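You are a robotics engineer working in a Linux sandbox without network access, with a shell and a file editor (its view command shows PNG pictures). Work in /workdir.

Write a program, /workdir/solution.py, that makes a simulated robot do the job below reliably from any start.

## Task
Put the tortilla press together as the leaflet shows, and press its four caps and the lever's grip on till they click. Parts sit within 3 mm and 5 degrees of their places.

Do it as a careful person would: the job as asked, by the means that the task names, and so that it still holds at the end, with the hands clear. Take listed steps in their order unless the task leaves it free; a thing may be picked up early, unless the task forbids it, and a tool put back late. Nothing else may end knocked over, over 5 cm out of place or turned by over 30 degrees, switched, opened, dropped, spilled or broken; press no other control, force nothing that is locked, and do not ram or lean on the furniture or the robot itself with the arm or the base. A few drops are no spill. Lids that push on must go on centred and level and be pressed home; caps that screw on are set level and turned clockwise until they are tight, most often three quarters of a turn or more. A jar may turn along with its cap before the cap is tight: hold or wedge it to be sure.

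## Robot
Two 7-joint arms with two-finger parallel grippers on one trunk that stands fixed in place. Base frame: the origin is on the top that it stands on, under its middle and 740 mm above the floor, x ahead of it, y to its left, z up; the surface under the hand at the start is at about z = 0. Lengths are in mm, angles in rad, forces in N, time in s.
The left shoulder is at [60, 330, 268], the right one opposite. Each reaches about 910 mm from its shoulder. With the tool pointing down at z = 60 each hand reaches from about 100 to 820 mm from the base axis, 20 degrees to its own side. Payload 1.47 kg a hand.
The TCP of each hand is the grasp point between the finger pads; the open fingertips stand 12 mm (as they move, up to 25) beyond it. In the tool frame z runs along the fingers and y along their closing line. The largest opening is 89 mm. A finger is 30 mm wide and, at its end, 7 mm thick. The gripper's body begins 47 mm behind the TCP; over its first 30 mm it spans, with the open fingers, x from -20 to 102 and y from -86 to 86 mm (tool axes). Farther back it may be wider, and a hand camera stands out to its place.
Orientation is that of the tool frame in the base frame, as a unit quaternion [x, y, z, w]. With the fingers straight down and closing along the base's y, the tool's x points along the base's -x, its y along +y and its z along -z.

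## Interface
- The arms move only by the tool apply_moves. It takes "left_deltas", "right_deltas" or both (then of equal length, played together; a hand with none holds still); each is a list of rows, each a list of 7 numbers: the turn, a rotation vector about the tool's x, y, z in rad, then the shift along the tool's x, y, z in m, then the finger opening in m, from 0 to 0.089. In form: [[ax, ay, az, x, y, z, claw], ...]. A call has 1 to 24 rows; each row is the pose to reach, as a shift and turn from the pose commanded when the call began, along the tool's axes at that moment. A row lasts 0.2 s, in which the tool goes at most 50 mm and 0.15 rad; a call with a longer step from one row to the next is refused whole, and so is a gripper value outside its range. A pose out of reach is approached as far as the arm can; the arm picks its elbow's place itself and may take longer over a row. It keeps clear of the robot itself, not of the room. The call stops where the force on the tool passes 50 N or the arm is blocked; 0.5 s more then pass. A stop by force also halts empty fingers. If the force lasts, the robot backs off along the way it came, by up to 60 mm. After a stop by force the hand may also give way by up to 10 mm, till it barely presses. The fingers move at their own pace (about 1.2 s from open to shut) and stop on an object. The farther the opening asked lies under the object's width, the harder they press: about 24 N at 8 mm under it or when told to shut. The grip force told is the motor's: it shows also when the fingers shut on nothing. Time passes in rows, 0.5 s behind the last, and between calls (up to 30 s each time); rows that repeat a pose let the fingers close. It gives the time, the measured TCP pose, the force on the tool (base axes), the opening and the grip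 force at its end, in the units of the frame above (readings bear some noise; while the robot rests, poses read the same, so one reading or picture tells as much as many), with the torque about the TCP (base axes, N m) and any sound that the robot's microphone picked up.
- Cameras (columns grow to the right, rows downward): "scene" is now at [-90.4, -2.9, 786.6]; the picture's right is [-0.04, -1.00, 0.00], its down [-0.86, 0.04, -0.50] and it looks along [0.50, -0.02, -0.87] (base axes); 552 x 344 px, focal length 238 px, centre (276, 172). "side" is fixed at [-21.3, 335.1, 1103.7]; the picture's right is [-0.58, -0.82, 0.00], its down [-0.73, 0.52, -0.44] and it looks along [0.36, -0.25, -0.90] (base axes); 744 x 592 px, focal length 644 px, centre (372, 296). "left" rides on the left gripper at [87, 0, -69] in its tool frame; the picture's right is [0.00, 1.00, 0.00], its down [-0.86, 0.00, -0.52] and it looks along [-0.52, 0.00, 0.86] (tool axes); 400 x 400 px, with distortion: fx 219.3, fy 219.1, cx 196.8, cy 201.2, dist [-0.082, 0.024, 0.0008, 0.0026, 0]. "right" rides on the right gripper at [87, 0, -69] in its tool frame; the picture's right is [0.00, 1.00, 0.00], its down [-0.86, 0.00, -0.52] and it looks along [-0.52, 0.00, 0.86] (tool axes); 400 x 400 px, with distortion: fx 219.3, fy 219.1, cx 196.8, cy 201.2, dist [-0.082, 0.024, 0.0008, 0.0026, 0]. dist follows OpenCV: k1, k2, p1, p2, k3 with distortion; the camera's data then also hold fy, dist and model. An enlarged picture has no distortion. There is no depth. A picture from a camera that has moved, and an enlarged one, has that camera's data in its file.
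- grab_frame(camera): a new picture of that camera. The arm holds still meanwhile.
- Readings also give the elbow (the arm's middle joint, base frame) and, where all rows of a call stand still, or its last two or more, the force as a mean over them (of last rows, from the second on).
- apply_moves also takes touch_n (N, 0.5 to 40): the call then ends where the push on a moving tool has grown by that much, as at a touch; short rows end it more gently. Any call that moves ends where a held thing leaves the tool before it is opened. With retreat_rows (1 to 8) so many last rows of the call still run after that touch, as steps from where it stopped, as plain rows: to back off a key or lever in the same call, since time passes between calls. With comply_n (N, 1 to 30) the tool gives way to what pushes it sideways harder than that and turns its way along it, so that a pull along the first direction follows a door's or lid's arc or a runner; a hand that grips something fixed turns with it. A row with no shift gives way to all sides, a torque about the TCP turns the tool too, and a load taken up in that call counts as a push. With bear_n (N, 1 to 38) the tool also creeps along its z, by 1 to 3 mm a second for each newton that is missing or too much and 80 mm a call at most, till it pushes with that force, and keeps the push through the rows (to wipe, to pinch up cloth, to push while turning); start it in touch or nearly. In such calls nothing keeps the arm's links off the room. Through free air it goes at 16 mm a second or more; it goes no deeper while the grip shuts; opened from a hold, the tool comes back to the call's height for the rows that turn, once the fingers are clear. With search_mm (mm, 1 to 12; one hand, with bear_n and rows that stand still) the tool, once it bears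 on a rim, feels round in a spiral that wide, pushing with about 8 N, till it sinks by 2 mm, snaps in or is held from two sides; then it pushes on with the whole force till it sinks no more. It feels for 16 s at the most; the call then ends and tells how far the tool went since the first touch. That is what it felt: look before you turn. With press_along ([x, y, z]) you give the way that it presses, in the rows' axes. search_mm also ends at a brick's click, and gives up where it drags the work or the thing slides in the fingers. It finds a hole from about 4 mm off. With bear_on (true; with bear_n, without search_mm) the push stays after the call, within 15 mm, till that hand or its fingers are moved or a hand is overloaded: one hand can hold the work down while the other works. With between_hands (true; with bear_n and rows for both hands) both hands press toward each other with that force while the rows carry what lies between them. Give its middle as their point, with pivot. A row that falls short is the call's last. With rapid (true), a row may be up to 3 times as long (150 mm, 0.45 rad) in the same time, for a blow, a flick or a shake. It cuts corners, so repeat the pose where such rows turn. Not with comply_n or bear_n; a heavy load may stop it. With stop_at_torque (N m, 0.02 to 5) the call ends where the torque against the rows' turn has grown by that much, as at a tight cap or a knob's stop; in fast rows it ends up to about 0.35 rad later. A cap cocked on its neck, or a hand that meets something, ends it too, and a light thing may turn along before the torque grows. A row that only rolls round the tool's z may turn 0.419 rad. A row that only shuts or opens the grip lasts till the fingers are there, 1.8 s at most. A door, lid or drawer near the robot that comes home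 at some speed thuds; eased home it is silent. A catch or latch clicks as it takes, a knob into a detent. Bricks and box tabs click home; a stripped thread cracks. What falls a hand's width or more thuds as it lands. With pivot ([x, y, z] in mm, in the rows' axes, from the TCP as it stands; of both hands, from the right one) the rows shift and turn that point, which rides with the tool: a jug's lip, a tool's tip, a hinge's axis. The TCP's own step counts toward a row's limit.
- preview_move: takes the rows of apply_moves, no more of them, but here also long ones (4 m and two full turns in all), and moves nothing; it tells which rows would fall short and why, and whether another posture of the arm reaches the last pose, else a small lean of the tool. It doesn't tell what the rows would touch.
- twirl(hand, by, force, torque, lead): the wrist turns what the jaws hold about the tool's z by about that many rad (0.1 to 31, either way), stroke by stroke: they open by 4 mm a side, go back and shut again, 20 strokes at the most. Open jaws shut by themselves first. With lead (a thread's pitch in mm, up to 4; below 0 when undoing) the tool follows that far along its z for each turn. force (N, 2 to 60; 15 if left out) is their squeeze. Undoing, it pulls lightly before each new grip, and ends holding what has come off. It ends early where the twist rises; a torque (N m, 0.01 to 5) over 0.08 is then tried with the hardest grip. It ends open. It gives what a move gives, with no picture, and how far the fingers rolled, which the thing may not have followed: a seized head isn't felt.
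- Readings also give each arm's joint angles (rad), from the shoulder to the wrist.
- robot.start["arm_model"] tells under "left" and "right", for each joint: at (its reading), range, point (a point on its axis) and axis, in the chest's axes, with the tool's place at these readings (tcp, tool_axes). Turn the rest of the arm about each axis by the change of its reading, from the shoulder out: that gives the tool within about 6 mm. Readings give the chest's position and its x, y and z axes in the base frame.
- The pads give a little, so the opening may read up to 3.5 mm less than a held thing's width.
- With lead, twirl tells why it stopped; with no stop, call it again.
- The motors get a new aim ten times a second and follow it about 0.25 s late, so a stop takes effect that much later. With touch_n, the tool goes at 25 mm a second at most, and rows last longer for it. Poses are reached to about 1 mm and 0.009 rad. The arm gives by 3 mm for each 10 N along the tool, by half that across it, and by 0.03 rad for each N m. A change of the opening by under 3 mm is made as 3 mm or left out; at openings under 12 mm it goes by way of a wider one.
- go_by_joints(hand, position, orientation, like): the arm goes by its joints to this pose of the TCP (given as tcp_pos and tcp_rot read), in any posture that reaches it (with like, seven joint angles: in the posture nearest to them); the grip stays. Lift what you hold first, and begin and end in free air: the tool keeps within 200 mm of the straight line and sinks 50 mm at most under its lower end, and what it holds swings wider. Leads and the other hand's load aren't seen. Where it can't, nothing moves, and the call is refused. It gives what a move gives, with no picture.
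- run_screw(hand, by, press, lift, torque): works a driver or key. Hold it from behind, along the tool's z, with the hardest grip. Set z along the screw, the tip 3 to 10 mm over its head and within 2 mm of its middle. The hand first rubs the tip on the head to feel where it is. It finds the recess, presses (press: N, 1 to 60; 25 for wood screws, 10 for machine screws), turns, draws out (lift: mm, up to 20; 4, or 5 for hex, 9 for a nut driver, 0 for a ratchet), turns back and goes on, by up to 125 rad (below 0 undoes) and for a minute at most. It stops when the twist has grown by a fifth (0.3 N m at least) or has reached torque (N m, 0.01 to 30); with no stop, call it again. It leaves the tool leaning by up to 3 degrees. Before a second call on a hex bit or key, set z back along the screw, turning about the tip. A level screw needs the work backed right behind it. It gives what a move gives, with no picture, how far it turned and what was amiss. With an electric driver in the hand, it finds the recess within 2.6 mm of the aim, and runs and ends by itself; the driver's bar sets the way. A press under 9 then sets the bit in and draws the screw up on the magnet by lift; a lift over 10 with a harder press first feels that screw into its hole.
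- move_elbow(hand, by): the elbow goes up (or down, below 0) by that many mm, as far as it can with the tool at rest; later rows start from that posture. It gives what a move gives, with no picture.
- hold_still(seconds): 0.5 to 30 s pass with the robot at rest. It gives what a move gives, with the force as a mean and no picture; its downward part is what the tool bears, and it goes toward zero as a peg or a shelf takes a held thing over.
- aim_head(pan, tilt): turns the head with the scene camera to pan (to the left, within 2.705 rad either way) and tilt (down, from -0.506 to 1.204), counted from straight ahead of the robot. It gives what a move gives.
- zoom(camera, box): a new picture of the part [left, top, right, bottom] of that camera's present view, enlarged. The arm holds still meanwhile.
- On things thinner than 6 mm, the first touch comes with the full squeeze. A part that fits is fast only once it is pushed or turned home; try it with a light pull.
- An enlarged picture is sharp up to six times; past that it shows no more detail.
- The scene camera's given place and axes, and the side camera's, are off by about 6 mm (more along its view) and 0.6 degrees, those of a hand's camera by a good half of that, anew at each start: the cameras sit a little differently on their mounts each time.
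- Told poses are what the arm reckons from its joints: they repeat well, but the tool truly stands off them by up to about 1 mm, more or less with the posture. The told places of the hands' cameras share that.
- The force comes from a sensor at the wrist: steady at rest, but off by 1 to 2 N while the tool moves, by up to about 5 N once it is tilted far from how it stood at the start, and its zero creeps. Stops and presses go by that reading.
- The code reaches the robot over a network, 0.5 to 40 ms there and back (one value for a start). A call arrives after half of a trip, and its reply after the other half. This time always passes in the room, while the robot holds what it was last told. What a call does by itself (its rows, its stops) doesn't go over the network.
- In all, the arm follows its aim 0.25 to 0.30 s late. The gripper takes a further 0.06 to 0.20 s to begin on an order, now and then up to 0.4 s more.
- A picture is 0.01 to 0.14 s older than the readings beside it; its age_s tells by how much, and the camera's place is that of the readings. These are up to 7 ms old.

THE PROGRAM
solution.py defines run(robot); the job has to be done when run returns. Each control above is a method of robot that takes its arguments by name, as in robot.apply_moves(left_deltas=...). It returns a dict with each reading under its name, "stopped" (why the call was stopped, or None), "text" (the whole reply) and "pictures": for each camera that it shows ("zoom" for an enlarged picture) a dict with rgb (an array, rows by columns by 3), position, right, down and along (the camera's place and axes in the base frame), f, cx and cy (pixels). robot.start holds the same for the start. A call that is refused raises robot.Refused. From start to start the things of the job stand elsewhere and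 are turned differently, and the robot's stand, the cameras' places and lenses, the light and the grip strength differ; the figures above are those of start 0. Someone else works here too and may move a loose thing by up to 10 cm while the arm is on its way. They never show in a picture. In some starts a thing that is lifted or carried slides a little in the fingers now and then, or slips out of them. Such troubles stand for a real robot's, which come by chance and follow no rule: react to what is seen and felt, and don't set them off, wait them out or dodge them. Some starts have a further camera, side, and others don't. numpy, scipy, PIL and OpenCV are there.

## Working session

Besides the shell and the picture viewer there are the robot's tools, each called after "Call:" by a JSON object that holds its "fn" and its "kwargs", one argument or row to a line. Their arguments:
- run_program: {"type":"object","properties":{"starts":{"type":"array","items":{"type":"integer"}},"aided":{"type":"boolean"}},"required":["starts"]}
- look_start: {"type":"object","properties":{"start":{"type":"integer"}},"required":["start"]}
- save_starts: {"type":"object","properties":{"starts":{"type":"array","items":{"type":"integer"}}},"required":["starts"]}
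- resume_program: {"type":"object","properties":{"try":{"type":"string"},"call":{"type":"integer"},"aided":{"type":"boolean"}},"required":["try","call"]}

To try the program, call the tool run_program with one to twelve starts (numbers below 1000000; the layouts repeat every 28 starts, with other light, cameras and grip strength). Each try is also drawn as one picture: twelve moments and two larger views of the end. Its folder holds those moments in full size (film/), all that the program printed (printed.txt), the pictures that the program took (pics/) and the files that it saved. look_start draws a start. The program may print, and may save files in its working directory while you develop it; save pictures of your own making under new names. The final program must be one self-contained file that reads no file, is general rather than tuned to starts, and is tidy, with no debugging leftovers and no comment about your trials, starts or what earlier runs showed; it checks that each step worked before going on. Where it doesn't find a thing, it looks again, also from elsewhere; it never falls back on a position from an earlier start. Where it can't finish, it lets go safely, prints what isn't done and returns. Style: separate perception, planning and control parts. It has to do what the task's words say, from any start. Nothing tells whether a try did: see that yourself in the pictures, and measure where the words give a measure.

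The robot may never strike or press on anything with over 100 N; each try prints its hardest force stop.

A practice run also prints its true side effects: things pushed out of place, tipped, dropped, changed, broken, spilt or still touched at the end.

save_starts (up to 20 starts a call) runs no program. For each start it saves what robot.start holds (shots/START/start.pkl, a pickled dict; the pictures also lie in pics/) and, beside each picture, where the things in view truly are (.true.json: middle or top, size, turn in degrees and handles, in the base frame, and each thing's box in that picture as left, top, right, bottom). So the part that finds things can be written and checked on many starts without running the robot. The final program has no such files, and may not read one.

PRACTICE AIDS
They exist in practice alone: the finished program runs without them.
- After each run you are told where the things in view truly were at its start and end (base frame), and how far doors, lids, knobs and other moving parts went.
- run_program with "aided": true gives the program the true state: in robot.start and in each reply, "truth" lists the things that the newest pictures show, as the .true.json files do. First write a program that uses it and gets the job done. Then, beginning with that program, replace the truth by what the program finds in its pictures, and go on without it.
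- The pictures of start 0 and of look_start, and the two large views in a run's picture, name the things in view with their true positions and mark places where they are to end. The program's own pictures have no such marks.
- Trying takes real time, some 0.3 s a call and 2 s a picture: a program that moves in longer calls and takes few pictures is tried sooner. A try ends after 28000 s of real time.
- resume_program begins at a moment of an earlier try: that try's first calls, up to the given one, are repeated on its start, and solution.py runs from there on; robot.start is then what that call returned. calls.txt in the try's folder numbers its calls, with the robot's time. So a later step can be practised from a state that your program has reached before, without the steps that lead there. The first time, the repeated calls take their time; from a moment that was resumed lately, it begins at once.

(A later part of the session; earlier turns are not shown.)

```bash
cd /workdir && cat src/5_scout.py && cat dev/sim.py
```

```text
# ======================================================================================
# Finding things with the robot's cameras
# ======================================================================================

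PATCH = Shape(Box((-110, 110), (-130, 130), (0, 1)))
PATCHES = [(180, -340), (180, 340), (150, -100), (150, 100), (500, -90), (500, 110), (440, -330), (420, 330),
           (330, -80), (330, 100)]
# The shares of its outline that show a part beyond doubt: from afar (only a telling colour does), and from close by.
PLAIN = {"cap": 0.65, "pin": 0.65, "block": 0.65}
BORNE_OUT = {"cap": 0.5, "pin": 0.5, "block": 0.42, "grip": 0.55, "leaf": 0.33, "lever": 0.33}


def note(*words):
    pass


def about(points, margin):
    """The points, and others that lie the margin away from them."""
    return (points[::3, None] + margin * np.array([X, Y, -X, -Y])).reshape(-1, 3)


class Scout:
    """Keeps the bench's model up to date."""

    def __init__(self, link, bench, pilot):
        self.head, self.bench, self.pilot = Head(link), bench, pilot
        self.wanted, self.earlier = {}, []      # in a survey: how many parts to find, and those known before it
        self.doubted = []                       # places at which a close look did not find what seemed to be there
        self.patches = {Thing("bench", level([x, y, 10]), PATCH): [] for x, y in PATCHES}   # each with its last view
        self.seekers = itertools.cycle([None, *pilot.arms.values()])    # who looks for the base: the head, or a hand

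    def views_of(self, arm, thing, count, margin, elevations=(66, 48), taken=(), wanted=None):
        """Pictures of the thing from several sides."""
        self.pilot.park(self.pilot.other(arm))
        arm.grip(WIDE_OPEN)
        options = plan_viewpoints(self.pilot.clearance(arm, thing), thing, elevations)
        views, rays = [], [unit(thing.centre - view.eye) for view in taken]
        for _ in range(min(count + 4, len(options))):
            option = next_viewpoint(options, rays, arm.tool, wanted)
            options = [other for other in options if other is not option]
            with contextlib.suppress(Setback):
                self.pilot.travel(arm, option.tool)
                views.append(arm.look(about(thing.surface, margin)))
                rays.append(option.ray)
            if len(views) == count:
                return views
        raise Setback(f"the {arm.side} camera cannot get at the {thing.kind}")

    def look_from_hand(self, arm):
        """Like the head's look at the whole bench, but from a parked hand."""
        self.pilot.park()
        return arm.look(np.vstack(TILES)), [arm.look(tile) for tile in TILES]

    def find_furniture(self, overview, views):
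        board = find_board(overview, views)
        leaflet = find_leaflet(overview, board.thing)
        note("furniture", board, leaflet)
        self.bench.board = board.thing
        self.bench.fixed = [Thing("stands", board.thing.pose), leaflet.thing]

    def find_base(self, overview, views, guesses=()):
        found = best_of(large_parts("base", overview, views, self.bench.fixed, guesses))
        if not found.thing:
            raise Setback("the base is not to be seen")
        return found.thing

    def calibrate_hand(self, arm):
        """Finds how the arm's camera sits on its mount, and the base's pose, from pictures of the base."""
        base = self.bench.base
        views = self.views_of(arm, base, 4, 20, (72,))
        views += self.views_of(arm, base, 2, 20, (46,), views)
        start = match([base.at(turned(base.pose, Z * turn, base.centre)) for turn in rad(np.arange(-4, 5, 2))],
                      views, grid(27, 27, 0, step=3), 3.0)[0]
        parts = [part.at(start.pose @ part.pose) for part in self.bench.fitted.values()]
        found = fit(start, views, leeway((10, 10, 1), (1, 1, 5)), parts, (10, 8, 6, 4, 3, 2, *FINE),
                    all_views=MOUNT_LEEWAY)
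        offset, shares = found.offsets.mean(0), [agreement(found.thing, [view], parts)[0] for view in found.views]
        note("calibrate", found, offset, np.round(shares, 2).tolist())
        if min(shares) < 0.28:
            raise Setback("the base is not where it seemed to be")
        arm.mount = arm.mount @ pose(offset[:3], rot(offset[3:]))
        self.bench.move_base(found.thing)

    def calibrate(self):
        """Finds the base, with another camera at each try, and by it how the three cameras sit."""
        look, seeker = self.head.look(), next(self.seekers)
        self.find_furniture(*look)
        seen = self.find_base(*(self.look_from_hand(seeker) if seeker else look)).pose
        self.bench.base = Thing("base", level([*seen[:2, 3], BOARD_TOP], np.arctan2(seen[1, 0], seen[0, 0])))
        for arm in self.pilot.arms.values():
            self.calibrate_hand(arm)
        self.pilot.park()
        overview, views = self.head.look()
        change = self.bench.base.pose @ inverse(self.find_base(overview, views, [self.bench.base]).pose)
        correction = twist_between(np.eye(4), inverse(overview.pose) @ change @ overview.pose, ORIGIN)
        note("head", correction)
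        if norm(correction[:3]) > 40 or norm(correction[3:]) > rad(3):
            raise Setback("the base has moved")
        self.head.correction, self.head.calibrated = correction, True
        overview, views = overview.moved(correction), [view.moved(correction) for view in views]
        self.find_furniture(overview, views)
        return overview, views

    def follow_base(self, overview, views):
        """Checks that the base stands where it stood, and finds it again if not."""
        base, *parts = self.bench.press()
        others = parts + self.bench.loose
        found = track(base, seeing(views, base), LEVEL, others, grid(8, 8, 0, step=1), each_view=FIXED)
        note("follow base", found, found.thing.centre - base.centre)
        if found.share < 0.5:
            found = best_of([found, *large_parts("base", overview, views, self.bench.fixed)])
        if norm(found.thing.surface - base.surface, axis=1).max() > 2:
            self.bench.move_base(found.thing)
            self.calibrate_hand(self.nearest_arm(found.thing.centre))
            self.pilot.park()

    def survey(self, wanted, hints):
        """Finds the wanted numbers of loose parts from the head. For missing ones the hands look where they were
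        last, where the hints lie, and then all over the bench."""
        self.pilot.park()
        if self.head.calibrated:
            overview, views = self.head.look()
            self.follow_base(overview, views)
        else:
            overview, views = self.calibrate()
        self.wanted, self.earlier = wanted, self.bench.loose
        self.bench.loose = [thing for thing in self.earlier if self.bench.is_on_press(thing)]
        self.collect_large(overview, views)
        self.collect_small(views)
        for guess in self.earlier + hints:
            if self.lacks(guess.kind) and not self.known_at(guess, self.bench.loose, 22):
                self.confirm(guess)
        for arm in self.pilot.arms.values():
            if any(map(self.lacks, LARGE)):
                self.collect_large(*self.look_from_hand(arm))
        for anywhere, patch in itertools.product((False, True), self.patches):
            if any(map(self.lacks, SMALL)):
                self.collect_small(self.patch_views(patch), anywhere)
        if any(map(self.lacks, wanted)):
            self.doubted.clear()

    def nearest_arm(self, place):
        """Of the empty-handed arms, the one on the place's side."""
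        free = [arm for arm in self.pilot.arms.values() if not arm.held]
        return min(free, key=lambda arm: norm(parked(arm).tool[:3, 3] - place))

    def patch_views(self, patch):
        """A picture of a stretch of the bench, from another side than the last one; none if it is out of reach."""
        with contextlib.suppress(Setback):
            arm = self.nearest_arm(patch.centre)
            self.patches[patch] = self.views_of(arm, patch, 1, 50, (75, 55), self.patches[patch])
            return self.patches[patch]
        return []

    def is_doubted(self, place):
        return not self.bench.is_within(place) or any(norm(place - old) < 25 for old in self.doubted)

    def lacks(self, kind):
        return self.wanted[kind] > sum(thing.kind == kind for thing in self.bench.loose)

    @staticmethod
    def known_at(guess, things, within):
        """The thing of the guess's kind that lies about at its place, if there is one."""
        alike = (old for old in things if old.kind == guess.kind)
        return next((old for old in alike if norm(old.centre - guess.centre) < within), None)

    def collect(self, kind, finds):
        """Takes the finds onto the bench while parts of their kind are lacking; doubtful ones after a close look."""
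        while self.lacks(kind) and (found := next(finds, None)):
            if old := self.known_at(found.thing, self.earlier, 4):
                self.bench.loose.append(old)
            elif found.share > PLAIN.get(kind, 1):
                self.bench.loose.append(found.thing)
            else:
                self.confirm(found.thing)

    def collect_large(self, overview, views):
        for kind in LARGE:
            self.collect(kind, large_parts(kind, overview, views, self.bench.fixed + self.bench.press()))

    def collect_small(self, views, anywhere=False):
        def known():
            return self.bench.things() + [MAST_FOOT]

        for kind in SMALL:
            self.collect(kind, small_parts(kind, views, known, self.is_doubted, anywhere))

    def confirm(self, guess):
        """Takes the guess onto the bench if a close look bears it out."""
        self.bench.loose.append(guess)
        with contextlib.suppress(Setback):
            self.examine(self.nearest_arm(guess.centre), guess)

    def views_from_both_ways(self, arm, thing, way):
        """Two pictures that look down along and against a level direction."""
        views = []
        for sense in (1, -1):
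            views += self.views_of(arm, thing, 1, 32, taken=views, wanted=unit(sense * way * [1, 1, 0] - Z))
        return views

    def inspect(self, arm, guess):
        """The best fit of a loose part in pictures from close by. The lever's height shows only from its sides,
        and which end of a lying part is open only from its ends."""
        others = self.bench.things(guess)
        if guess.kind == "lever":
            views = self.views_from_both_ways(arm, guess, 0.5 * guess.pose[:3, 1])
        else:
            views = self.views_of(arm, guess, 2, 32)
        found = recognise(guess, views, others, (24, 24, 24) if guess.kind in LARGE else (28, 28, 15))
        note("examine", found)
        if guess.kind in SLANTS and found.share < 0.48:
            aslant = recognise_aslant(guess, views, others)
            note("examine aslant", aslant)
            found = best_of([found, aslant]) if aslant.share > 0.42 else found
        if guess.kind in ("cap", "grip") and abs(found.thing.axis[2]) < 0.6 and found.share > 0.3:
            views += self.views_from_both_ways(arm, guess, found.thing.axis)
            found = recognise(found.thing, views, others, (4, 4, 4))
            note("examine ends", found)
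        return found

    def examine(self, arm, guess):
        """Puts a close look's finding in the place of the guess, and gives it; or else drops the guess."""
        found = NOTHING
        for looker in (arm, self.pilot.other(arm)):
            with contextlib.suppress(Setback):
                found = found if found.thing or looker.held else self.inspect(looker, guess)
        self.bench.loose.remove(guess)
        if (found.share < BORNE_OUT[guess.kind] or self.bench.is_sunk(found.thing)
                or self.known_at(found.thing, self.bench.loose + self.bench.press(), 10)):
            self.doubted.append(guess.centre)
            raise Setback(f"the {guess.kind} is not to be seen where it seemed to be")
        self.bench.loose.append(found.thing)
        return found
# kinematic dry run of the planner on saved starts (no pictures)
exec(open('/workdir/dev/lib.py').read())
import json,os
def setup(n):
    d=pickle.load(open(f'/workdir/shots/{n}/start.pkl','rb'))
    class R: start=d; Refused=KeyError
    job=Job(R); rows=[l for l in open('/workdir/dev/tab.txt').read().split('--- ')[1:] if l.split()[0]==str(n)][0].split('\n')[1:]
    import re
    b=job.bench; job.tilts=[]
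    for l in rows:
        if not l.strip(): continue
        name=l[:18].strip(); v=[float(x) for x in re.findall(r'-?\d+\.?\d*',l[18:])]
        t=from_truth(dict(name=name,centre=v[:3],yaw=v[6])); t.tilt=v[7]
        if t.kind in ROUND and v[7]>80: t=t.at(turned(t.pose,t.pose[:3,0]*rad(v[7])*(1 if n!=2 else -1),t.centre))
        if t.kind=='board': b.board=t
        elif t.kind=='leaflet': b.fixed.append(t)
        elif t.kind=='base': b.base=t
        else: b.loose.append(t)
    b.fixed.append(Thing('stands',b.board.pose))
    return job
def load_state(path):
    d=pickle.load(open(path,'rb'))
    class R: start=d['readings']; Refused=KeyError
    job=Job(R); b=job.bench; T=lambda x:x and Thing(*x)
    b.base,b.board,b.fixed,b.loose,b.fitted=T(d['base']),T(d['board']),list(map(T,d['fixed'])),list(map(T,d['loose'])),{k:T(v) for k,v in d['fitted'].items()}
    for s,a in job.pilot.arms.items(): a.mount,a.held,a.aim,a.claw=d['mounts'][s],T(d['held'][s]),d['aim'][s],d['claw'][s]
    job.hands.barred=d['barred']
    return job
def teleport(arm,tool,opening=None):
    r=arm.link.readings; s=arm.side; r[s+'_tcp_pos']=tool[:3,3]; r[s+'_tcp_rot']=Rotation.from_matrix(tool[:3,:3]).as_quat(); r[s+'_joint angles']=arm.model.solve(tool); arm.aim=tool
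    if opening is not None: r[s+'_grip_width']=opening
def hop(job,arm,goal,tag,out):
    if plan_route(job.pilot.clearance(arm),arm,goal) is None: out.append('NOROUTE-'+tag)
    teleport(arm,goal)
if __name__=='__main__':
  cv2.setNumThreads(1)
  for n in sys.argv[1:]:
    job=setup(int(n)) if n.isdigit() else load_state(n); b=job.bench; out=[]; t0=time.time()
    for step in STEPS[:int(os.environ.get('NS',9))]:
      for k in range(7):
        gs=[t for t in b.loose if t.kind==step.kind]
        if not gs: out.append(step.kind+':missing'); break
        g=min(gs,key=lambda t:norm(t.centre-job.seat(step)[:3,3]))
        part,tr,st=job.plan_next(step,g)
        if not tr: out.append('%s:NONE%s'%(step.kind,g.centre[:2].round())); b.loose.remove(g); break
        out.append('%s%s%s%.0f/%.0f/%.0f'%(part.kind[:3],':' if st else '>',tr.side[0],tr.cost,np.degrees(angle(tr.pick[:3,2],-Z)),np.degrees(angle(tr.place[:3,2],-Z))))
        arm=job.arm=job.pilot.arms[tr.side]; [teleport(a,parked(a).tool,89) for a in job.pilot.arms.values()]
        vp=plan_viewpoints(job.pilot.clearance(arm,part),part,(66,48))
        if len(vp)<2: out.append('NOVIEW')
        else: hop(job,arm,vp[0].tool,'view',out)
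        teleport(arm,arm.aim,tr.opening); hop(job,arm,shifted(tr.pick,55*outward(tr.pick)),'pick',out)
        b.loose.remove(part); arm.held=part.at(inverse(tr.pick)@tr.part.pose); teleport(arm,shifted(tr.pick,40*outward(tr.pick)),held_faces(arm.held).width)
        hop(job,arm,shifted(tr.place,Z*(step.entry-step.drop+HOVER if st else 30)),'place',out)
        new=part.at(tr.place@arm.held.pose); arm.held=None
        if st: break
        tl=np.degrees(angle(new.axis,Z)); want=0 if tl<50 else 90 if tl<135 else 180
        if new.kind in ROUND and abs(tl-want)>5:
            low=new.surface[:,2].min(); new=new.at(turned(new.pose,unit(np.cross(Z,new.axis))*rad(want-tl),new.centre)); new=new.at(shifted(new.pose,Z*(low-new.surface[:,2].min())))
        out[-1]+='(%.0f@%.0f,%.0f)'%(tl,*new.centre[:2]); b.loose.append(new)
      if step.push:
        P=Thing(step.kind,job.seat(step)); b.loose.append(P); sp=[P.pose@pose(Z*P.shape.high[2])]
        if step.anchor=='lever': sp.insert(0,job.anchor(step).pose@pose(BRACE))
        pl=next(filter(None,(plan_presses(b,list(job.pilot.arms.values()),sp,[],l) for l in rad([0,18,30]))),None); b.loose.remove(P)
        out.append('P'+(''.join(a.side[0]+'%.0f'%np.degrees(angle(t[:3,2],-Z)) for a,t in pl) if pl else 'NONE'))
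      b.fitted[step.name]=Thing(step.kind,inverse(b.base.pose)@job.seat(step))
    print(n,' '.join(out),'%.0fs'%(time.time()-t0),flush=True)
```

```bash
cd /workdir && cat src/2_perception.py
```

```text
# ======================================================================================
# Perception: laying the shapes over the edges in pictures
# ======================================================================================

DIRECTIONS = 12     # edge directions told apart in a coarse search
CHANCE = 0.4        # share of an outline that meets some edge anywhere

# A tint is the pair log(red / green), log(green / blue). The parts' tints are told less that of the bench's wood.
WOOD_TINT, GREY = np.array([0.15, 0.14]), [(-0.18, -0.22)]
TINTS = {"pin": [(0.05, 0.5)], "cap": [(0.3, 0.2)], "block": [(-0.57, 0.04)], "lever": [(0.5, -0.15), (0.2, -0.2)],
         "grip": GREY, "leaf": GREY, "base": GREY}
LIKE_IN_TINT = {"grip": ("base", "leaf", "lever", "mast", "stands"), "cap": ("lever", "stands")}

BENCH_TOP = Box((20, 660), (-600, 600), (-1, 150))      # the space in which parts are looked for
PLAN_PIXEL = 3.0
# How the large parts lie: the height of the foot, and the height over it and the width of the coloured face.
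LYING = {"base": (12, 38, 100), "leaf": (22, 7, 100), "lever": (20, 14, 16)}
# How a fallen part is searched for: with what grain, and at which yaws, pitches and rolls, in degrees.
SLANTS = {"leaf": (4.5, range(0, 360, 6), range(-32, 33, 8), range(-32, 33, 8)),
          "lever": (4.5, range(0, 360, 3), range(-35, 36, 5), [0]),
          "block": (2.5, range(0, 180, 6), range(-90, 90, 9), range(0, 90, 30))}


class View:
    """An enlarged picture, its camera's pose, and the robot's own parts that stand before it."""

    def __init__(self, picture, frame=None, screens=()):
        axes = np.column_stack([picture[name] for name in ("right", "down", "along")])
        self.pose = pose(picture["position"], rot(rotvec(axes))) if frame is None else frame
        self.rgb, self.screens = np.asarray(picture["rgb"], np.float32), list(screens)
        self.focal, self.middle = picture["f"], np.array([picture["cx"], picture["cy"]]) - 0.5
        self.size, self.slopes = np.array(self.rgb.shape[1::-1]), slopes(self.rgb, 1.0)

    @property
    def eye(self):
        return self.pose[:3, 3]

    def moved(self, twist):
        """The same picture, with its camera shifted and turned along its own axes."""
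        view = copy.copy(self)
        view.pose = self.pose @ pose(twist[:3], rot(twist[3:]))
        return view

    def shrunk(self, shrink):
        return cv2.resize(self.rgb, None, fx=1 / shrink, fy=1 / shrink, interpolation=cv2.INTER_AREA)

    def depth(self, points):
        return (points - self.eye) @ self.pose[:3, 2]

    def project(self, points):
        own = carry(inverse(self.pose), points)
        return self.focal * own[..., :2] / np.maximum(own[..., 2:], 1) + self.middle

    def shows(self, points, border=3):
        pixels = self.project(points)
        return ((pixels > border) & (pixels < self.size - 1 - border)).all(-1)

    def on_level(self, pixels, height):
        """The points at this height that the pixels show."""
        flat = (np.asarray(pixels) - self.middle) / self.focal
        rays = np.concatenate([flat, np.ones_like(flat[..., :1])], -1) @ self.pose[:3, :3].T
        return self.eye + rays * (height - self.eye[2]) / rays[..., 2:]


def sample(image, pixels):
    pixels = np.asarray(pixels, np.float32)
    return cv2.remap(image, pixels[..., 0], pixels[..., 1], cv2.INTER_LINEAR, borderMode=cv2.BORDER_REPLICATE)


def slopes(rgb, blur):
    """Each colour's slope along the rows and down the columns, in units of the picture's grain."""
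    smooth = cv2.GaussianBlur(rgb, (0, 0), blur)
    light = np.sqrt(cv2.GaussianBlur(rgb.mean(2), (0, 0), 6)[..., None] + 15)
    grey = smooth.mean(2, keepdims=True)
    tinted = grey + 2 * (smooth - grey)
    both = np.array([cv2.Sobel(tinted, -1, *order) / light for order in ((1, 0), (0, 1))])
    return both / max(np.median(np.sqrt((both ** 2).sum((0, 3)))), 0.25)


def edge_strength(by_column, by_row, cosine, sine):
    """How much steeper the picture is across a direction than along it."""
    across, along = by_column * cosine + by_row * sine, by_row * cosine - by_column * sine
    return np.sqrt(across ** 2 @ np.ones(3)) - np.sqrt(along ** 2 @ np.ones(3))


def belief(strength):
    square = np.maximum(strength, 0) ** 2
    return square / (square + 4)


class Outline:
    """The points of a thing's edges that a view should show, and the edges' normals in the picture."""

    def __init__(self, thing, view, others=(), step=1.0):
        self.view, self.step = view, max(step, min(thing.shape.radius / 20, 3.0))
        eye, solids = carry(inverse(thing.pose), view.eye), thing.shape.solids
        edges = [(np.full(len(points), index), points, directions) for index, solid in enumerate(solids)
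                 for points, directions in solid.edges(eye, self.step)]
        owner, own, directions = (np.concatenate(column) for column in zip(*edges))
        points = carry(thing.pose, own)
        seen = view.shows(points)
        for index, solid in enumerate(solids):
            seen &= (owner == index) | ~blocked(solid, eye, own, -0.2)
        for screen, margin in [(other, -0.5) for other in others] + [(own_part, 1.5) for own_part in view.screens]:
            seen[seen] = ~screen.hides(view.eye, points[seen], margin)
        self.points, self.pixels = points[seen], view.project(points[seen])
        self.across = unit(np.cross(self.points - view.eye, directions[seen] @ thing.pose[:3, :3].T) + 1e-9)
        normals = self.across @ view.pose[:3, :2]
        self.normals = unit(normals)
        self.mm_per_pixel = view.depth(self.points) / view.focal * norm(normals, axis=1)

    def find_edges(self, reach):
        """For each point, how many mm off the best edge within reach lies, and the belief in it."""
        if not len(self.points):
            return np.zeros(0), np.zeros(0)
        count = int(np.ceil(reach / np.median(self.mm_per_pixel))) + 1
        ticks = np.arange(-count, count + 1)
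        lines = self.pixels[:, None] + ticks[:, None] * self.normals[:, None]
        along = 1.5 * self.normals[:, None, ::-1] * [1, -1]
        by_column, by_row = (sum(sample(slope, lines + side * along) for side in (-1, 0, 1)) / 3
                             for slope in self.view.slopes)
        strength = edge_strength(by_column, by_row, *self.normals.T[:, :, None, None])
        before, here, after = strength[:, :-2], strength[:, 1:-1], strength[:, 2:]
        peaks = np.where((here >= before) & (here > after), np.maximum(here, 0), 0)
        best = np.argmax(np.sqrt(peaks) * np.exp(-(ticks[1:-1] / count) ** 2), axis=1)
        before, here, after, peak = (column[np.arange(len(best)), best] for column in (before, here, after, peaks))
        fraction = np.clip((after - before) / np.maximum(2 * (2 * here - before - after), 1e-6), -0.5, 0.5)
        return (ticks[1:-1][best] + fraction) * self.mm_per_pixel, belief(peak)


def twist_between(start, end, pivot):
    """The shift of the pivot (a point of the frames) and the turn that lead from start to end."""
    return np.r_[carry(end, pivot) - carry(start, pivot), rotvec(end[:3, :3] @ start[:3, :3].T)]


def twisted(frame, twist, pivot):
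    return shifted(turned(frame, twist[3:], carry(frame, pivot)), twist[:3])


def leeway(shifts, turns, axes=np.eye(3)):
    """The covariance of a pose that may be off by these mm along and degrees about the axes."""
    both = np.kron(np.eye(2), axes)
    return both @ np.diag(np.r_[np.broadcast_to(shifts, 3), rad(np.broadcast_to(turns, 3))] ** 2) @ both.T


FREE = leeway(10, 20)
LEVEL = leeway((15, 15, 0.5), (0.2, 0.2, 4))
ABOUT_LEVEL = leeway((15, 15, 10), (0.6, 0.6, 4))
FIXED = leeway(0.001, 0.001)
POSTURE_LEEWAY = leeway(0.3, 0.06)
MOUNT_LEEWAY = leeway((3, 3, 5), 0.5)
FINE = (2.5, 1.5, 1.0, 0.7, 0.7)

Fit = collections.namedtuple("Fit", "thing views share score offsets")
NOTHING = Fit(None, [], 0.0, -np.inf, None)


def narrowing(reach):
    """Reaches for a fit that starts this far off."""
    return (*np.geomspace(reach, 1.5, 2 + int(reach / 2)), *FINE[2:])


def best_of(fits):
    return max(fits, key=lambda found: found.score, default=NOTHING)


def edge_equations(outline, reach, pivot):
    """The outline's misses, their weights, and how they change with a twist of the thing and of the camera."""
    misses, beliefs = outline.find_edges(reach)
    own, across = carry(inverse(outline.view.pose), outline.points), outline.across @ outline.view.pose[:3, :3]
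    by_thing = np.c_[outline.across, np.cross(outline.points - pivot, outline.across)]
    return misses, beliefs ** 2 * outline.step, by_thing, -np.c_[across, np.cross(own, across)]


def robust_step(misses, weights, slope, scale, prior, off):
    """The change that best explains the misses, leaving out those far over the scale."""
    step = np.zeros(len(off))
    for width in scale * np.array([2, 1.5, 1, 1, 1, 1]):
        weighted = slope.T * weights / (1 + ((misses - slope @ step) / width) ** 2) ** 2
        step = np.linalg.solve(weighted @ slope + prior, weighted @ misses - prior @ off)
    return step


def fit(guess, views, unsure=FREE, others=(), reaches=FINE, each_view=POSTURE_LEEWAY, all_views=FIXED, start=None):
    """Moves the guess, from the start if there is one, till its outline lies on the edges in the views.
    The cameras give a little too: each by itself, as the arm's reckoning errs, and all alike, as their mount does."""
    count, pivot = len(views), guess.shape.centre
    cameras = np.kron(np.eye(count), each_view) + np.kron(np.ones((count, count)), all_views)
    prior = np.linalg.inv(block_diag(unsure, cameras))
    if guess.kind == "lever":       # too slender to show its roll
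        prior[3:6, 3:6] += np.outer(guess.pose[:3, 0], guess.pose[:3, 0]) / rad(0.05) ** 2
    thing, moved, offsets = start or guess, views, np.zeros((count, 6))
    for reach in reaches:
        misses, weights, by_thing, by_camera = zip(*[
            edge_equations(Outline(thing, view, others), reach, thing.centre) for view in moved])
        step = robust_step(np.concatenate(misses), np.concatenate(weights),
                           np.c_[np.vstack(by_thing), block_diag(*by_camera)], 0.4 * reach, prior,
                           np.r_[twist_between(guess.pose, thing.pose, pivot), offsets.ravel()])
        thing = thing.at(twisted(thing.pose, step[:6], pivot))
        offsets = offsets + step[6:].reshape(count, 6)
        moved = [view.moved(offset) for view, offset in zip(views, offsets)]
    return Fit(thing, moved, *agreement(thing, moved, others), offsets)


def agreement(thing, views, others=(), within=0.5):
    """The share of the thing's outline that lies on edges, and by how many mm that beats chance."""
    found = length = 0.0
    for view in views:
        outline = Outline(thing, view, others)
        misses, beliefs = outline.find_edges(1.5 * within)
        found += outline.step * (beliefs * np.exp(-(misses / within) ** 4)).sum()
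        length += outline.step * len(beliefs)
    return found / max(length, 20), found - CHANCE * length


def edge_maps(view, shrink):
    """For each direction, the belief in an edge at or beside each pixel of the shrunk picture."""
    by_column, by_row = slopes(view.shrunk(shrink), 0.6)
    maps = [belief(edge_strength(by_column, by_row, np.cos(turn), np.sin(turn)) / 1.5)
            for turn in circle(DIRECTIONS) / 2]
    return np.array([0.3 * own + 0.7 * cv2.dilate(own, np.ones((3, 3))) - CHANCE for own in maps], np.float32)


def match(guesses, views, shifts, grain, others=()):
    """Tries each guess at each of the shifts, with pixels `grain` mm wide.
    Gives the guesses, each at its best shift, and the best of them first."""
    centre, scores = guesses[0].centre, np.zeros((len(guesses), len(shifts)))
    for view in views:
        shrink = max(1.0, round(grain * view.focal / view.depth(centre), 1))
        moves = np.round((view.project(centre + shifts) - view.project(centre)) / shrink).astype(int)
        pad = np.abs(moves).max() + 1
        maps = np.pad(edge_maps(view, shrink), ((0, 0), (pad, pad), (pad, pad)))
        moves, move_of_shift = np.unique(moves[:, 1] * maps.shape[2] + moves[:, 0], return_inverse=True)
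        for index, guess in enumerate(guesses):
            outline = Outline(guess, view, others, grain)
            columns, rows = ((outline.pixels + 0.5) / shrink).astype(int).T + pad
            turns = np.round(np.arctan2(*outline.normals.T[::-1]) / np.pi * DIRECTIONS).astype(int) % DIRECTIONS
            places = np.ravel_multi_index((turns, rows, columns), maps.shape)
            scores[index] += maps.ravel()[places[:, None] + moves].sum(0)[move_of_shift]
    return [guesses[index].at(shifted(guesses[index].pose, shifts[scores[index].argmax()]))
            for index in np.argsort(-scores.max(1))]


def grid(*reaches, step):
    """Shifts along x, y and z, up to the reaches either way."""
    ticks = [np.arange(-round(reach / step), round(reach / step) + 1) * step for reach in reaches]
    return np.stack(np.meshgrid(*ticks), -1).reshape(-1, 3).astype(float)


@functools.lru_cache(maxsize=None)
def orientations(kind):
    """The ways a part of this kind may lie, closely enough spaced to start a fit from."""
    if kind in ROUND:
        return [rot(heading(turn) * tilt) for tilt in rad(np.arange(0, 181, 15))
                for turn in circle(max(1, int(round(24 * np.sin(tilt)))))]
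    leans = [(0, 0), (0, 12), (0, -12), (25, 0), (-25, 0), (45, 0)] if kind == "block" else [(0, 0)]
    yaws = circle(90)[:45] if kind == "block" else circle(120)
    return [rot(Z * yaw) @ rot(Y * rad(pitch)) @ rot(X * rad(roll)) for yaw in yaws for roll, pitch in leans]


def track(guess, views, unsure, others, shifts, **cameras):
    """The best fit of a thing that is turned about as guessed, but may be off by any of the shifts."""
    starts = [guess, *match([guess], views, shifts, 0.8, others)]
    return best_of(fit(guess, views, unsure, others, start=start, **cameras) for start in starts)


def align(guess, views, reach, degrees, others=()):
    """The guess, shifted and turned on its level by up to so much, where it best matches the views."""
    turns = rad(np.arange(-degrees, degrees + 0.1, 0.5))
    guesses = [guess.at(turned(guess.pose, Z * turn, guess.centre)) for turn in turns]
    return match(guesses, views, grid(reach, reach, 0, step=1.5), 1.5, others)[0]


def recognise(guess, views, others, reach=(16, 16, 12), unsure=FREE, **cameras):
    """The best fit of a thing that lies any way round, with its middle near that of the guess."""
    centre, grain = guess.shape.centre, max(1.0, guess.shape.radius / 45)
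    guesses = [guess.at(pose(guess.centre - turn @ centre, turn)) for turn in orientations(guess.kind)]
    unlike, along = [], 2 if guess.kind in ROUND else 0
    for option in match(guesses, views, grid(*reach, step=grain), grain, others)[:40]:
        if len(unlike) < 7 and all(angle(option.pose[:3, along], other.pose[:3, along]) > 0.3 for other in unlike):
            unlike.append(option)
    if grain > 1.5:
        unlike = [align(option, views, 2.5 * grain, 3, others) for option in unlike[:4]]
    starts = [best_of(fit(option, views, unsure, others, narrowing(3), **cameras) for option in [guess] + unlike).thing]
    if guess.kind in ROUND:
        starts.append(starts[0].at(turned(starts[0].pose, np.pi * starts[0].pose[:3, 0], starts[0].centre)))
    shifts = grid(*np.minimum(reach, (5, 5, 3)), step=0.8)
    return best_of(track(start, views, unsure, others, shifts, **cameras) for start in starts)


def recognise_aslant(guess, views, others):
    """The best fit of a flat or long part that has fallen onto other things, somewhere near the guess."""
    grain, yaws, pitches, rolls = SLANTS[guess.kind]
    turns = [rot(Z * yaw) @ rot(Y * pitch) @ rot(X * roll)
             for yaw, pitch, roll in rad(list(itertools.product(yaws, pitches, rolls)))]
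    guesses = [guess.at(pose(guess.centre - turn @ guess.shape.centre, turn)) for turn in turns]
    options = match(guesses, views, grid(10 * grain, 10 * grain, 9 * grain, step=grain), grain, others)[:12]
    found = best_of(fit(option, views, FREE, others, narrowing(2 * grain)) for option in options).thing
    rolled = [found.at(turned(found.pose, roll * found.pose[:3, 0], found.centre)) for roll in rad(range(-30, 31, 6))]
    return best_of(track(start, views, FREE, others, grid(4, 4, 4, step=0.8)) for start in rolled)


def find_in_hand(held, tool, view, others):
    """The best fit of a held part, which may have slid and turned between the pads: a little, or else a lot."""
    guess, axes = held.at(tool @ held.pose), tool[:3, :3]
    unsure = leeway((1.2, 0.3, 3), (0.7, 5, 0.7), axes)

    def starts(degrees, reach):
        guesses = [guess.at(turned(guess.pose, turn * axes[:, 1], carry(tool, 15 * Z)))
                   for turn in rad(np.arange(-degrees, degrees + 1, 2))]
        return match(guesses, [view], grid(*reach, step=0.8) @ axes.T, 0.8, others)[:3]

    fits = [fit(guess, [view], unsure, others, each_view=FIXED, start=start)
            for start in [guess, *starts(30, (10, 0, 14))]]
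    if best_of(fits).share < 0.45:
        far = [fit(start, [view], unsure, others, each_view=FIXED) for start in starts(120, (26, 0, 18))]
        fits += [found for found in far if found.share > 0.55]
    return best_of(fits)


def seeing(views, thing):
    return [view for view in views if view.shows(thing.surface).mean() > 0.2]


def from_above(view, height, others=()):
    """The view as it would look from far over the bench, for what lies at this height; the others are painted out."""
    far, columns, rows = 1e5, *((BENCH_TOP.high - BENCH_TOP.low)[:2] / PLAN_PIXEL).astype(int)
    eye = (BENCH_TOP.low + BENCH_TOP.high) / 2 * [1, 1, 0] + (far + height) * Z
    camera = dict(position=eye, right=X, down=-Y, along=-Z, f=far / PLAN_PIXEL, cx=columns / 2, cy=rows / 2)
    points = View(dict(camera, rgb=np.zeros((rows, columns, 3)))).on_level(np.indices((columns, rows)).T, height)
    beyond = (view.eye + 1.2 * (points - view.eye)).reshape(-1, 3)
    hidden = sum((other.hides(view.eye, beyond, 6) for other in others), np.zeros(len(beyond))) > 0
    rgb = sample(view.rgb, view.project(points)).astype(np.uint8)
    return View(dict(camera, rgb=cv2.inpaint(rgb, hidden.reshape(rows, -1).astype(np.uint8), 3, cv2.INPAINT_TELEA)))


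def tints_of(rgb):
    """Each pixel's tint less that of the wood in the picture, and whether it is about as warm as wood."""
    tints = -np.diff(np.log(cv2.GaussianBlur(rgb, (0, 0), 0.7) + 4), axis=2)
    wooden = norm(tints - WOOD_TINT, axis=2) < 0.18
    return tints - (np.median(tints[wooden], axis=0) if wooden.mean() > 0.1 else WOOD_TINT), wooden


def find_board(overview, views):
    """The board lies on the bench: where a stretch of its size is yellower than that, or where its edges match."""
    plan = from_above(overview, BOARD_TOP)
    tints, wooden = tints_of(plan.rgb)
    yellower = wooden * np.clip((tints[..., 1] - tints[..., 0] - 0.04) / 0.04, -1, 1)
    size, middle = (SHAPES["board"].high - SHAPES["board"].low)[:2], plan.eye * [1, 1, 0]
    shifts = grid(*((BENCH_TOP.high - BENCH_TOP.low)[:2] - size) / 2, 0, step=4)
    colour = sample(cv2.blur(yellower, (size / PLAN_PIXEL).astype(int).tolist()), plan.project(middle + shifts[None]))
    guess = Thing("board", level(middle))
    starts = [guess.at(level(middle + shifts[colour.argmax()])), *match([guess], [plan], shifts, 4.0)]
    return best_of(fit(align(start, views, 15, 6), views, LEVEL, (), narrowing(4), each_view=FIXED) for start in starts)


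def find_leaflet(overview, board):
    """The leaflet leans somewhere behind the board."""
    guesses = [Thing("leaflet", board.pose @ level([185, y, 0], yaw) @ pose(ORIGIN, rot(Y * LEAFLET_LEAN)))
               for y in range(-450, 451, 30) for yaw in rad([-4, -2, 0, 2, 4])]
    start = match(guesses, [overview], grid(28, 16, 0, step=4), 4.0)[0]
    return fit(start, [overview], LEVEL, (), narrowing(6), each_view=FIXED)


def likeness(rgb, kind):
    """How like this kind's colour each pixel is, from 0 to 1."""
    ratios = (tints_of(rgb)[0] @ [1, 1j])[..., None] / (np.array(TINTS[kind]) @ [1, 1j])
    along, aside = ratios.real, ratios.imag
    return (np.clip(2.5 * along - 0.8, 0, 1) * np.exp(-(aside / (0.45 * np.maximum(along, 0.7))) ** 4)).max(-1)


def large_parts(kind, overview, views, others, expected=()):
    """Fits of the base, the leaf or the lever, lying about level anywhere on the bench: where it is expected,
    where its colour shows and then, as metal may mirror any colour, without regard to that."""
    foot, face, width = LYING[kind]
    plan = from_above(overview, foot + face, others)
    shifts = grid(*(BENCH_TOP.high - BENCH_TOP.low)[:2] / 2 - 60, 0, step=6)
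    middle = plan.eye * [1, 1, 0] + foot * Z
    points = middle + face * Z + shifts
    colour = cv2.GaussianBlur(likeness(plan.rgb, kind), (0, 0), width / PLAN_PIXEL / 4)
    free = ~np.any([other.hides(overview.eye, points, 15) for other in others], axis=0)
    guesses = [Thing(kind, level(middle, yaw) @ pose(-SHAPES[kind].centre * [1, 1, 0])) for yaw in circle(72)]
    starts = [thing for thing in expected if seeing(views, thing)]
    for tried in filter(np.any, (free & (sample(colour, plan.project(points[None]))[0] > 0.4), free)):
        most = len(starts) + 2
        for option in match(guesses, [plan], shifts[tried], 6.0)[:12]:
            if len(starts) < most and seeing(views, option) and all(
                    norm(option.centre - old.centre) > 30 for old in starts):
                starts.append(option)
    unsure = ABOUT_LEVEL if kind == "base" else LEVEL
    for start in starts:
        seen = recognise(start, seeing(views, start), others, (24, 24, 0), unsure, each_view=FIXED)
        note("large", seen)
        if seen.share > 0.2:
            yield seen


def colour_spots(view, kind):
    """The pixels at which the view shows a patch of this kind's size and colour, each with its plainness."""
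    radius, shrink = int(SHAPES[kind].radius * 0.6), max(1.0, 2.0 * view.focal * -view.pose[2, 2] / view.eye[2])
    like = likeness(view.shrunk(shrink), kind)
    plainness = cv2.GaussianBlur(like, (0, 0), radius / 3.5) - cv2.GaussianBlur(like, (0, 0), radius)
    peaks = (plainness == cv2.dilate(plainness, np.ones((radius | 1, radius | 1)))) & (plainness > 0.28)
    return [(plainness[row, column], (np.array([column, row]) + 0.5) * shrink - 0.5)
            for row, column in np.argwhere(peaks[2:-2, 2:-2]) + 2]


def first_landed(points, things, height):
    """The first of the points that lies less than this high over one of the things, or else the last."""
    landed = np.any([thing.distance(points - height * Z) < 0 for thing in things], axis=0)
    return points[landed.argmax() if landed.any() else -1]


def small_parts(kind, views, known, doubted, anywhere=False):
    """Fits of the small parts of this kind that the views show, the plainest first. known() gives the things found
    so far, and doubted(place) tells where not to look; things of like colour are passed over, unless `anywhere`."""
    shape, spots = SHAPES[kind], []
    height, passed = (shape.high[2] - shape.low[2]) / 2, () if anywhere else LIKE_IN_TINT.get(kind, ())
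    for view in views:
        for plainness, pixel in colour_spots(view, kind):
            ray = np.array([view.on_level(pixel, height + under) for under in range(110, -1, -1)])
            spots.append((plainness, view, pixel, first_landed(ray, known(), height)))
    for _, view, pixel, place in sorted(spots, key=lambda spot: -spot[0]):
        alike = [thing for thing in known() if thing.kind in (kind, "leaflet", *passed)]
        behind = view.on_level([pixel], 0)
        if doubted(place) or any(thing.hides(view.eye, behind, 3)[0] for thing in alike + view.screens):
            continue
        guess, reach = Thing(kind, pose(place - shape.centre)), np.array([0.7, 0.7, 0]) * shape.radius
        seen = recognise(guess, [view], known(), reach, leeway((10, 10, 1), 20))
        note("spot", seen)
        apart = all(norm(seen.thing.centre - thing.centre) > 22 for thing in alike)
        if apart and seen.share > (0.45 if kind == "grip" else 0.25):
            yield seen
```

```bash
cd /workdir && cat src/4_control.py; cat dev/t7.py; cat dev/t9.py
```

```text
# ======================================================================================
# Control: the robot's calls, and getting about with them
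# ======================================================================================

CAMERA_LEAN = rad(31.16)
HAND_FOCAL, HAND_MIDDLE, HAND_PIXELS, HAND_BARREL = 219.3, np.array([196.8, 201.2]), 400, -0.075
GIVE = 0.3      # mm that the arm gives along the tool for each newton
# The corners of stretches that together cover the bench.
TILES = [Box((x - 160, x + 160), (y - 195, y + 195), (0, 50)).surface(400) for x in (190, 450) for y in (-330, 0, 330)]


class Setback(Exception):
    """Something did not go as planned; the step may be tried again."""


class Link:
    """Calls the robot, keeps its latest readings, and counts the clicks and pops that it hears."""

    def __init__(self, robot):
        self.robot, self.readings, self.clicks, self.pops = robot, dict(robot.start), 0, 0

    def __call__(self, control, **arguments):
        try:
            reply = getattr(self.robot, control)(**arguments)
        except self.robot.Refused as refusal:
            raise Setback(f"{control} was refused: {refusal}") from refusal
        self.readings.update(reply)
        heard = str(reply.get("heard"))
        self.clicks += "snap" in heard or "click" in heard
        self.pops += "pop" in heard
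        return reply


class Head:
    """The camera on the robot's head."""

    def __init__(self, link):
        self.link, self.correction, self.calibrated = link, np.zeros(6), False

    def look(self):
        """A picture of the whole bench, and enlarged ones that together cover it."""
        self.link("aim_head", pan=0.0, tilt=1.1)
        whole = View(self.link("grab_frame", camera="scene")["pictures"]["scene"])
        tiles = []
        for pixels in map(whole.project, TILES):
            box = np.clip([pixels.min(0), pixels.max(0)], 0, whole.size).astype(int).ravel()
            tiles.append(View(self.link("zoom", camera="scene", box=box.tolist())["pictures"]["zoom"]))
        return whole.moved(self.correction), [tile.moved(self.correction) for tile in tiles]


class Arm:
    """One arm with its gripper and camera."""

    def __init__(self, link, side):
        self.link, self.side, self.model = link, side, Kinematics(link.readings, side)
        self.aim, self.claw = self.tool, WIDE_OPEN      # the pose and the opening last asked for
        self.held = None                                # the part between the fingers, in the tool's frame
        self.trail = []                                 # the poses that it has set out from since it was parked
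        self.mount = pose(CAMERA_PLACE, rot(-Y * CAMERA_LEAN) @ rot(Z * np.pi / 2))

    def reading(self, name):
        return np.array(self.link.readings[f"{self.side}_{name}"], float)

    @property
    def tool(self):
        return pose(self.reading("tcp_pos"), Rotation.from_quat(self.reading("tcp_rot")).as_matrix())

    @property
    def joints(self):
        return self.reading("joint angles")

    @property
    def opening(self):
        return float(np.clip(self.reading("grip_width"), 0, WIDE_OPEN))

    def holds(self):
        return self.held is not None and -4.5 < self.opening - held_faces(self.held).width < 2.5

    def is_at(self, target, mm, turn):
        return norm(twist_between(self.tool, target, ORIGIN) / np.repeat([mm, turn], 3)) < 1

    def rows(self, target, step, rests=0):
        change = inverse(self.aim) @ target
        turn, shift = rotvec(change[:3, :3]), change[:3, 3]
        count = int(np.clip(np.ceil(max(norm(shift) / step, norm(turn) / 0.12)), 1, 24 - rests))
        shares = np.minimum(np.arange(1, count + rests + 1) / count, 1)
        return {f"{self.side}_deltas": [[*map(float, np.r_[share * turn, share * shift / 1000]), self.claw / 1000]
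                                        for share in shares]}

    def reaches(self, target):
        """Whether the arm can go straight to the target from here."""
        return "fall short" not in self.link("preview_move", **self.rows(target, 30))["text"]

    def move(self, target, step=30, rests=0, loaded=False, **options):
        """Goes straight to the target, by at most `step` mm a row; tells why it was stopped, if it was."""
        stopped = self.link("apply_moves", **self.rows(target, step, rests), **options).get("stopped")
        if stopped:
            way, gone = (end[:3, 3] - self.aim[:3, 3] for end in (target, self.tool))
            target = between(self.aim, target, gone @ way / max(way @ way, 1e-6))
        self.aim = target if (loaded and not stopped) or self.is_at(target, 2.0, 0.025) else self.tool
        return stopped

    def glide(self, target, step=30, **options):
        """Goes straight through free air."""
        for _ in range(2):
            stopped = self.move(target, step, **options)
            if stopped:
                break
            if self.is_at(target, 4, 0.05):
                return
        raise Setback(f"the {self.side} arm did not get through ({stopped or 'out of reach'})")

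    def settle(self, target):
        """Goes carefully to a target close by, and corrects the pose once if it is off."""
        self.glide(target, 5, rests=1, touch_n=8)
        error = target[:3, 3] - self.tool[:3, 3]
        if norm(error[:2]) > 0.8:
            self.move(shifted(self.aim, 0.8 * error), rests=1)

    def feel_along(self, shift, step=2, force=5):
        """Goes on by the shift till it touches something; tells whether it did."""
        return bool(self.move(shifted(self.aim, shift), step, touch_n=force))

    def bear(self, direction, most, zero):
        """Presses ever harder till something clicks or the force is reached, giving way to the sides."""
        clicks = self.link.clicks
        for _ in range(16):
            force = self.reading("force") - zero
            push = -force @ direction
            note("bear", force, self.tool[2, 3])
            if self.link.clicks > clicks or push > most - 1.5:
                break
            deeper = GIVE * np.clip(most - push, 3, 6) * direction
            if self.move(shifted(self.aim, deeper + 0.4 * GIVE * (force + push * direction)), rests=2, loaded=True):
                break

    def sweep(self, joints, target=None, splits=2):
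        """Goes by the joints to this posture, in halves if the robot will not go all the way at once."""
        target = self.model.forward(joints)[0] if target is None else target
        quaternion = Rotation.from_matrix(target[:3, :3]).as_quat()
        try:
            reply = self.link("go_by_joints", hand=self.side, position=target[:3, 3].tolist(),
                              orientation=quaternion.tolist(), like=joints.tolist())
        except Setback:
            if not splits:
                raise
            self.sweep((self.joints + joints) / 2, None, splits - 1)
            self.sweep(joints, target, splits - 1)
            return
        self.aim = target if self.is_at(target, 2.0, 0.025) else self.tool
        if reply.get("stopped"):
            raise Setback(f"the {self.side} arm was stopped on its way ({reply['stopped']})")

    def grip(self, opening):
        opening = float(np.clip(opening, 0, WIDE_OPEN))
        if opening != self.claw:
            self.claw = opening
            self.move(self.aim)

    def look(self, points):
        """An enlarged picture of the points from where the hand is."""
        self.link("hold_still", seconds=0.5)
        tool = self.tool
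        own = carry(inverse(tool @ self.mount), points)
        flat = own[:, :2] / np.maximum(own[:, 2:], 20)
        pixels = HAND_MIDDLE + HAND_FOCAL * flat * (1 + HAND_BARREL * np.minimum((flat ** 2).sum(1, keepdims=True), 1))
        low, high = np.clip([pixels.min(0), pixels.max(0)], 0, HAND_PIXELS)
        half = int(np.clip((high - low).max() / 2, 34, HAND_PIXELS / 2 - 1))
        middle = np.clip((low + high) / 2, half, HAND_PIXELS - half).astype(int)
        reply = self.link("zoom", camera=self.side, box=np.r_[middle - half, middle + half].tolist())
        return View(reply["pictures"]["zoom"], tool @ self.mount, [fingers(tool, self.opening)])


class Pilot:
    """Takes the arms about the bench, one at a time, while the other is parked."""

    def __init__(self, link, bench):
        self.bench, self.arms = bench, {side: Arm(link, side) for side in SIDES}

    def other(self, arm):
        return self.arms[SIDES[arm.side == SIDES[0]]]

    def clearance(self, arm, without=None):
        return Clearance(self.bench, arm, parked(self.other(arm)), without)

    def route(self, arm, goal):
        return plan_route(Clearance(self.bench, arm, self.other(arm)), arm, goal)

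    def park(self, *arms):
        """Parks the given arms, or both. Out of a tight corner an arm first goes back the way it came."""
        for arm in arms or sorted(self.arms.values(), key=lambda arm: self.route(arm, parked(arm).tool) is None):
            home = parked(arm).tool
            if not arm.is_at(home, 20, 0.2):
                while not (route := self.route(arm, home)) and arm.trail:
                    earlier = arm.trail.pop()
                    if way_back := self.route(arm, earlier):
                        self.follow(arm, way_back, earlier)
                self.follow(arm, route, home)
            arm.trail.clear()

    def travel(self, arm, goal, past=False):
        """Takes the arm to the goal: past the other one as that stands, or once that is parked."""
        if not past:
            self.park(self.other(arm))
        route = self.route(arm, goal)
        if route:
            arm.trail.append(arm.aim)
        self.follow(arm, route, goal)

    @staticmethod
    def follow(arm, route, goal):
        if route is None:
            raise Setback(f"there is no free way for the {arm.side} arm")
        start, end, stops = route
        if start is not arm.aim:
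            arm.glide(start, 20)
        for joints in stops[:-1]:
            arm.sweep(joints)
        arm.sweep(stops[-1], end)
        if end is not goal:
            if not arm.reaches(goal):
                raise Setback(f"the {arm.side} arm cannot get down to the place")
            arm.glide(goal, touch_n=10)
exec(open('/workdir/dev/sim.py').read().split("if __name__")[0]); cv2.setNumThreads(1)
def why(c,tool,opening,held=None):
    q=c.model.solve(tool)
    if q is None: return 'IK'
    B=c.model.balls(q)
    if c.of_links(B)==np.inf:
        mv=c.model.links>2; b,r=B[mv],c.model.radii[mv]
        g={t.kind:(t.distance(b,100)-r).min() for t in c.things+c.robot}; g['wall']=((b@c.walls[:,:3].T-c.walls[:,3]).min(1)-r).min(); g['floor']=(b[:,2]-r).min()
        k=min(g,key=g.get); return 'L-'+(k if g[k]<8 else 'arm')
    for m,least in ((Thing('hand',tool),5),(fingers(tool,opening),1))+(((held.at(tool@held.pose),1),) if held else ()):
        near,far=c.gaps(m,B,0)
        if near.min()<least: return m.kind[0]+'-'+(['floor']+[t.kind for t in c.things])[near.argmin()]
        if far.min()<10: return m.kind[0]+'-'+['wall','arms','mast','ohand','ofing'][far.argmin()]
    return None
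def report(job,part):
    for G,(side,arm) in itertools.product(grasps_of(part.kind,False),job.pilot.arms.items()):
        c=job.pilot.clearance(arm,part); cnt=collections.Counter(); ok=[]
        for fr in same_looking(part):
            cost=G.costs+G.rate(fr,part.surface[:,2].min(),MOST_LEAN); o=np.argsort(cost); o=o[np.isfinite(cost[o])]
            seen=set()
            for i in o:
                T=fr@G.tools[i]; key=int(G.turns[i])
                if key in seen: continue
                seen.add(key)
                for d in (0,20,55,110):
                    w=why(c,shifted(T,d*outward(T)),G.width+7)
                    if w: cnt['%s@%d'%(w,d)]+=1; break
                else: ok.append((key,round(np.degrees(angle(T[:3,2],-Z))),round(c.of_approach(T,G.width+7),1)))
        print(side,cnt.most_common(7),'OK',sorted(ok,key=lambda o:o[1])[:8])
if __name__=='__main__':
    for n in sys.argv[2:]:
        job=setup(int(n)) if n.isdigit() else load_state(n); part=[t for t in job.bench.loose if t.kind==sys.argv[1]][0]; print(n,tell(part),np.round(free_spots(job.bench,job.clearances(part),part))); report(job,part)
exec(open('/workdir/dev/t7.py').read().split("if __name__==")[0].replace('split("if __name__")','split("if __na"+"me__")'))
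job=load_state(sys.argv[1]); b=job.bench
part=min(b.loose,key=lambda t:norm(t.centre[:2]-[float(sys.argv[2]),float(sys.argv[3])])); print(tell(part))
if len(sys.argv)>4: b.loose=[t for t in b.loose if t is part or norm(t.centre-part.centre)>40]
G=grasps_of(part.kind,False)[0]
for side,arm in job.pilot.arms.items():
    c=job.pilot.clearance(arm,part); print(side)
    frames=[pose(part.pose[:3,3],rot(swing(Z,part.axis)))@level(ORIGIN,t) for t in circle(16)]
    for fr,yaw in zip(frames,np.degrees(circle(16))):
        cost=G.costs+G.rate(fr,part.surface[:,2].min(),MOST_LEAN); o=np.argsort(cost); o=o[np.isfinite(cost[o])]; row={}
        for i in o:
            T=fr@G.tools[i]; key=int(G.turns[i]); key=(key+12)%24-12
            if key in row and row[key][0].isdigit(): continue
            w=next((w+'%d'%(d//10) for d in (0,20,55,110) if (w:=why(c,shifted(T,d*outward(T)),G.width+7))),None)
            if w is None: row[key]='%.0f'%c.of_approach(T,G.width+7)
            else: row.setdefault(key,w.replace('-','')[:4])
        if row: print('%4d'%yaw,' '.join('%d:%s'%(k*15,row[k]) for k in sorted(row)))
```

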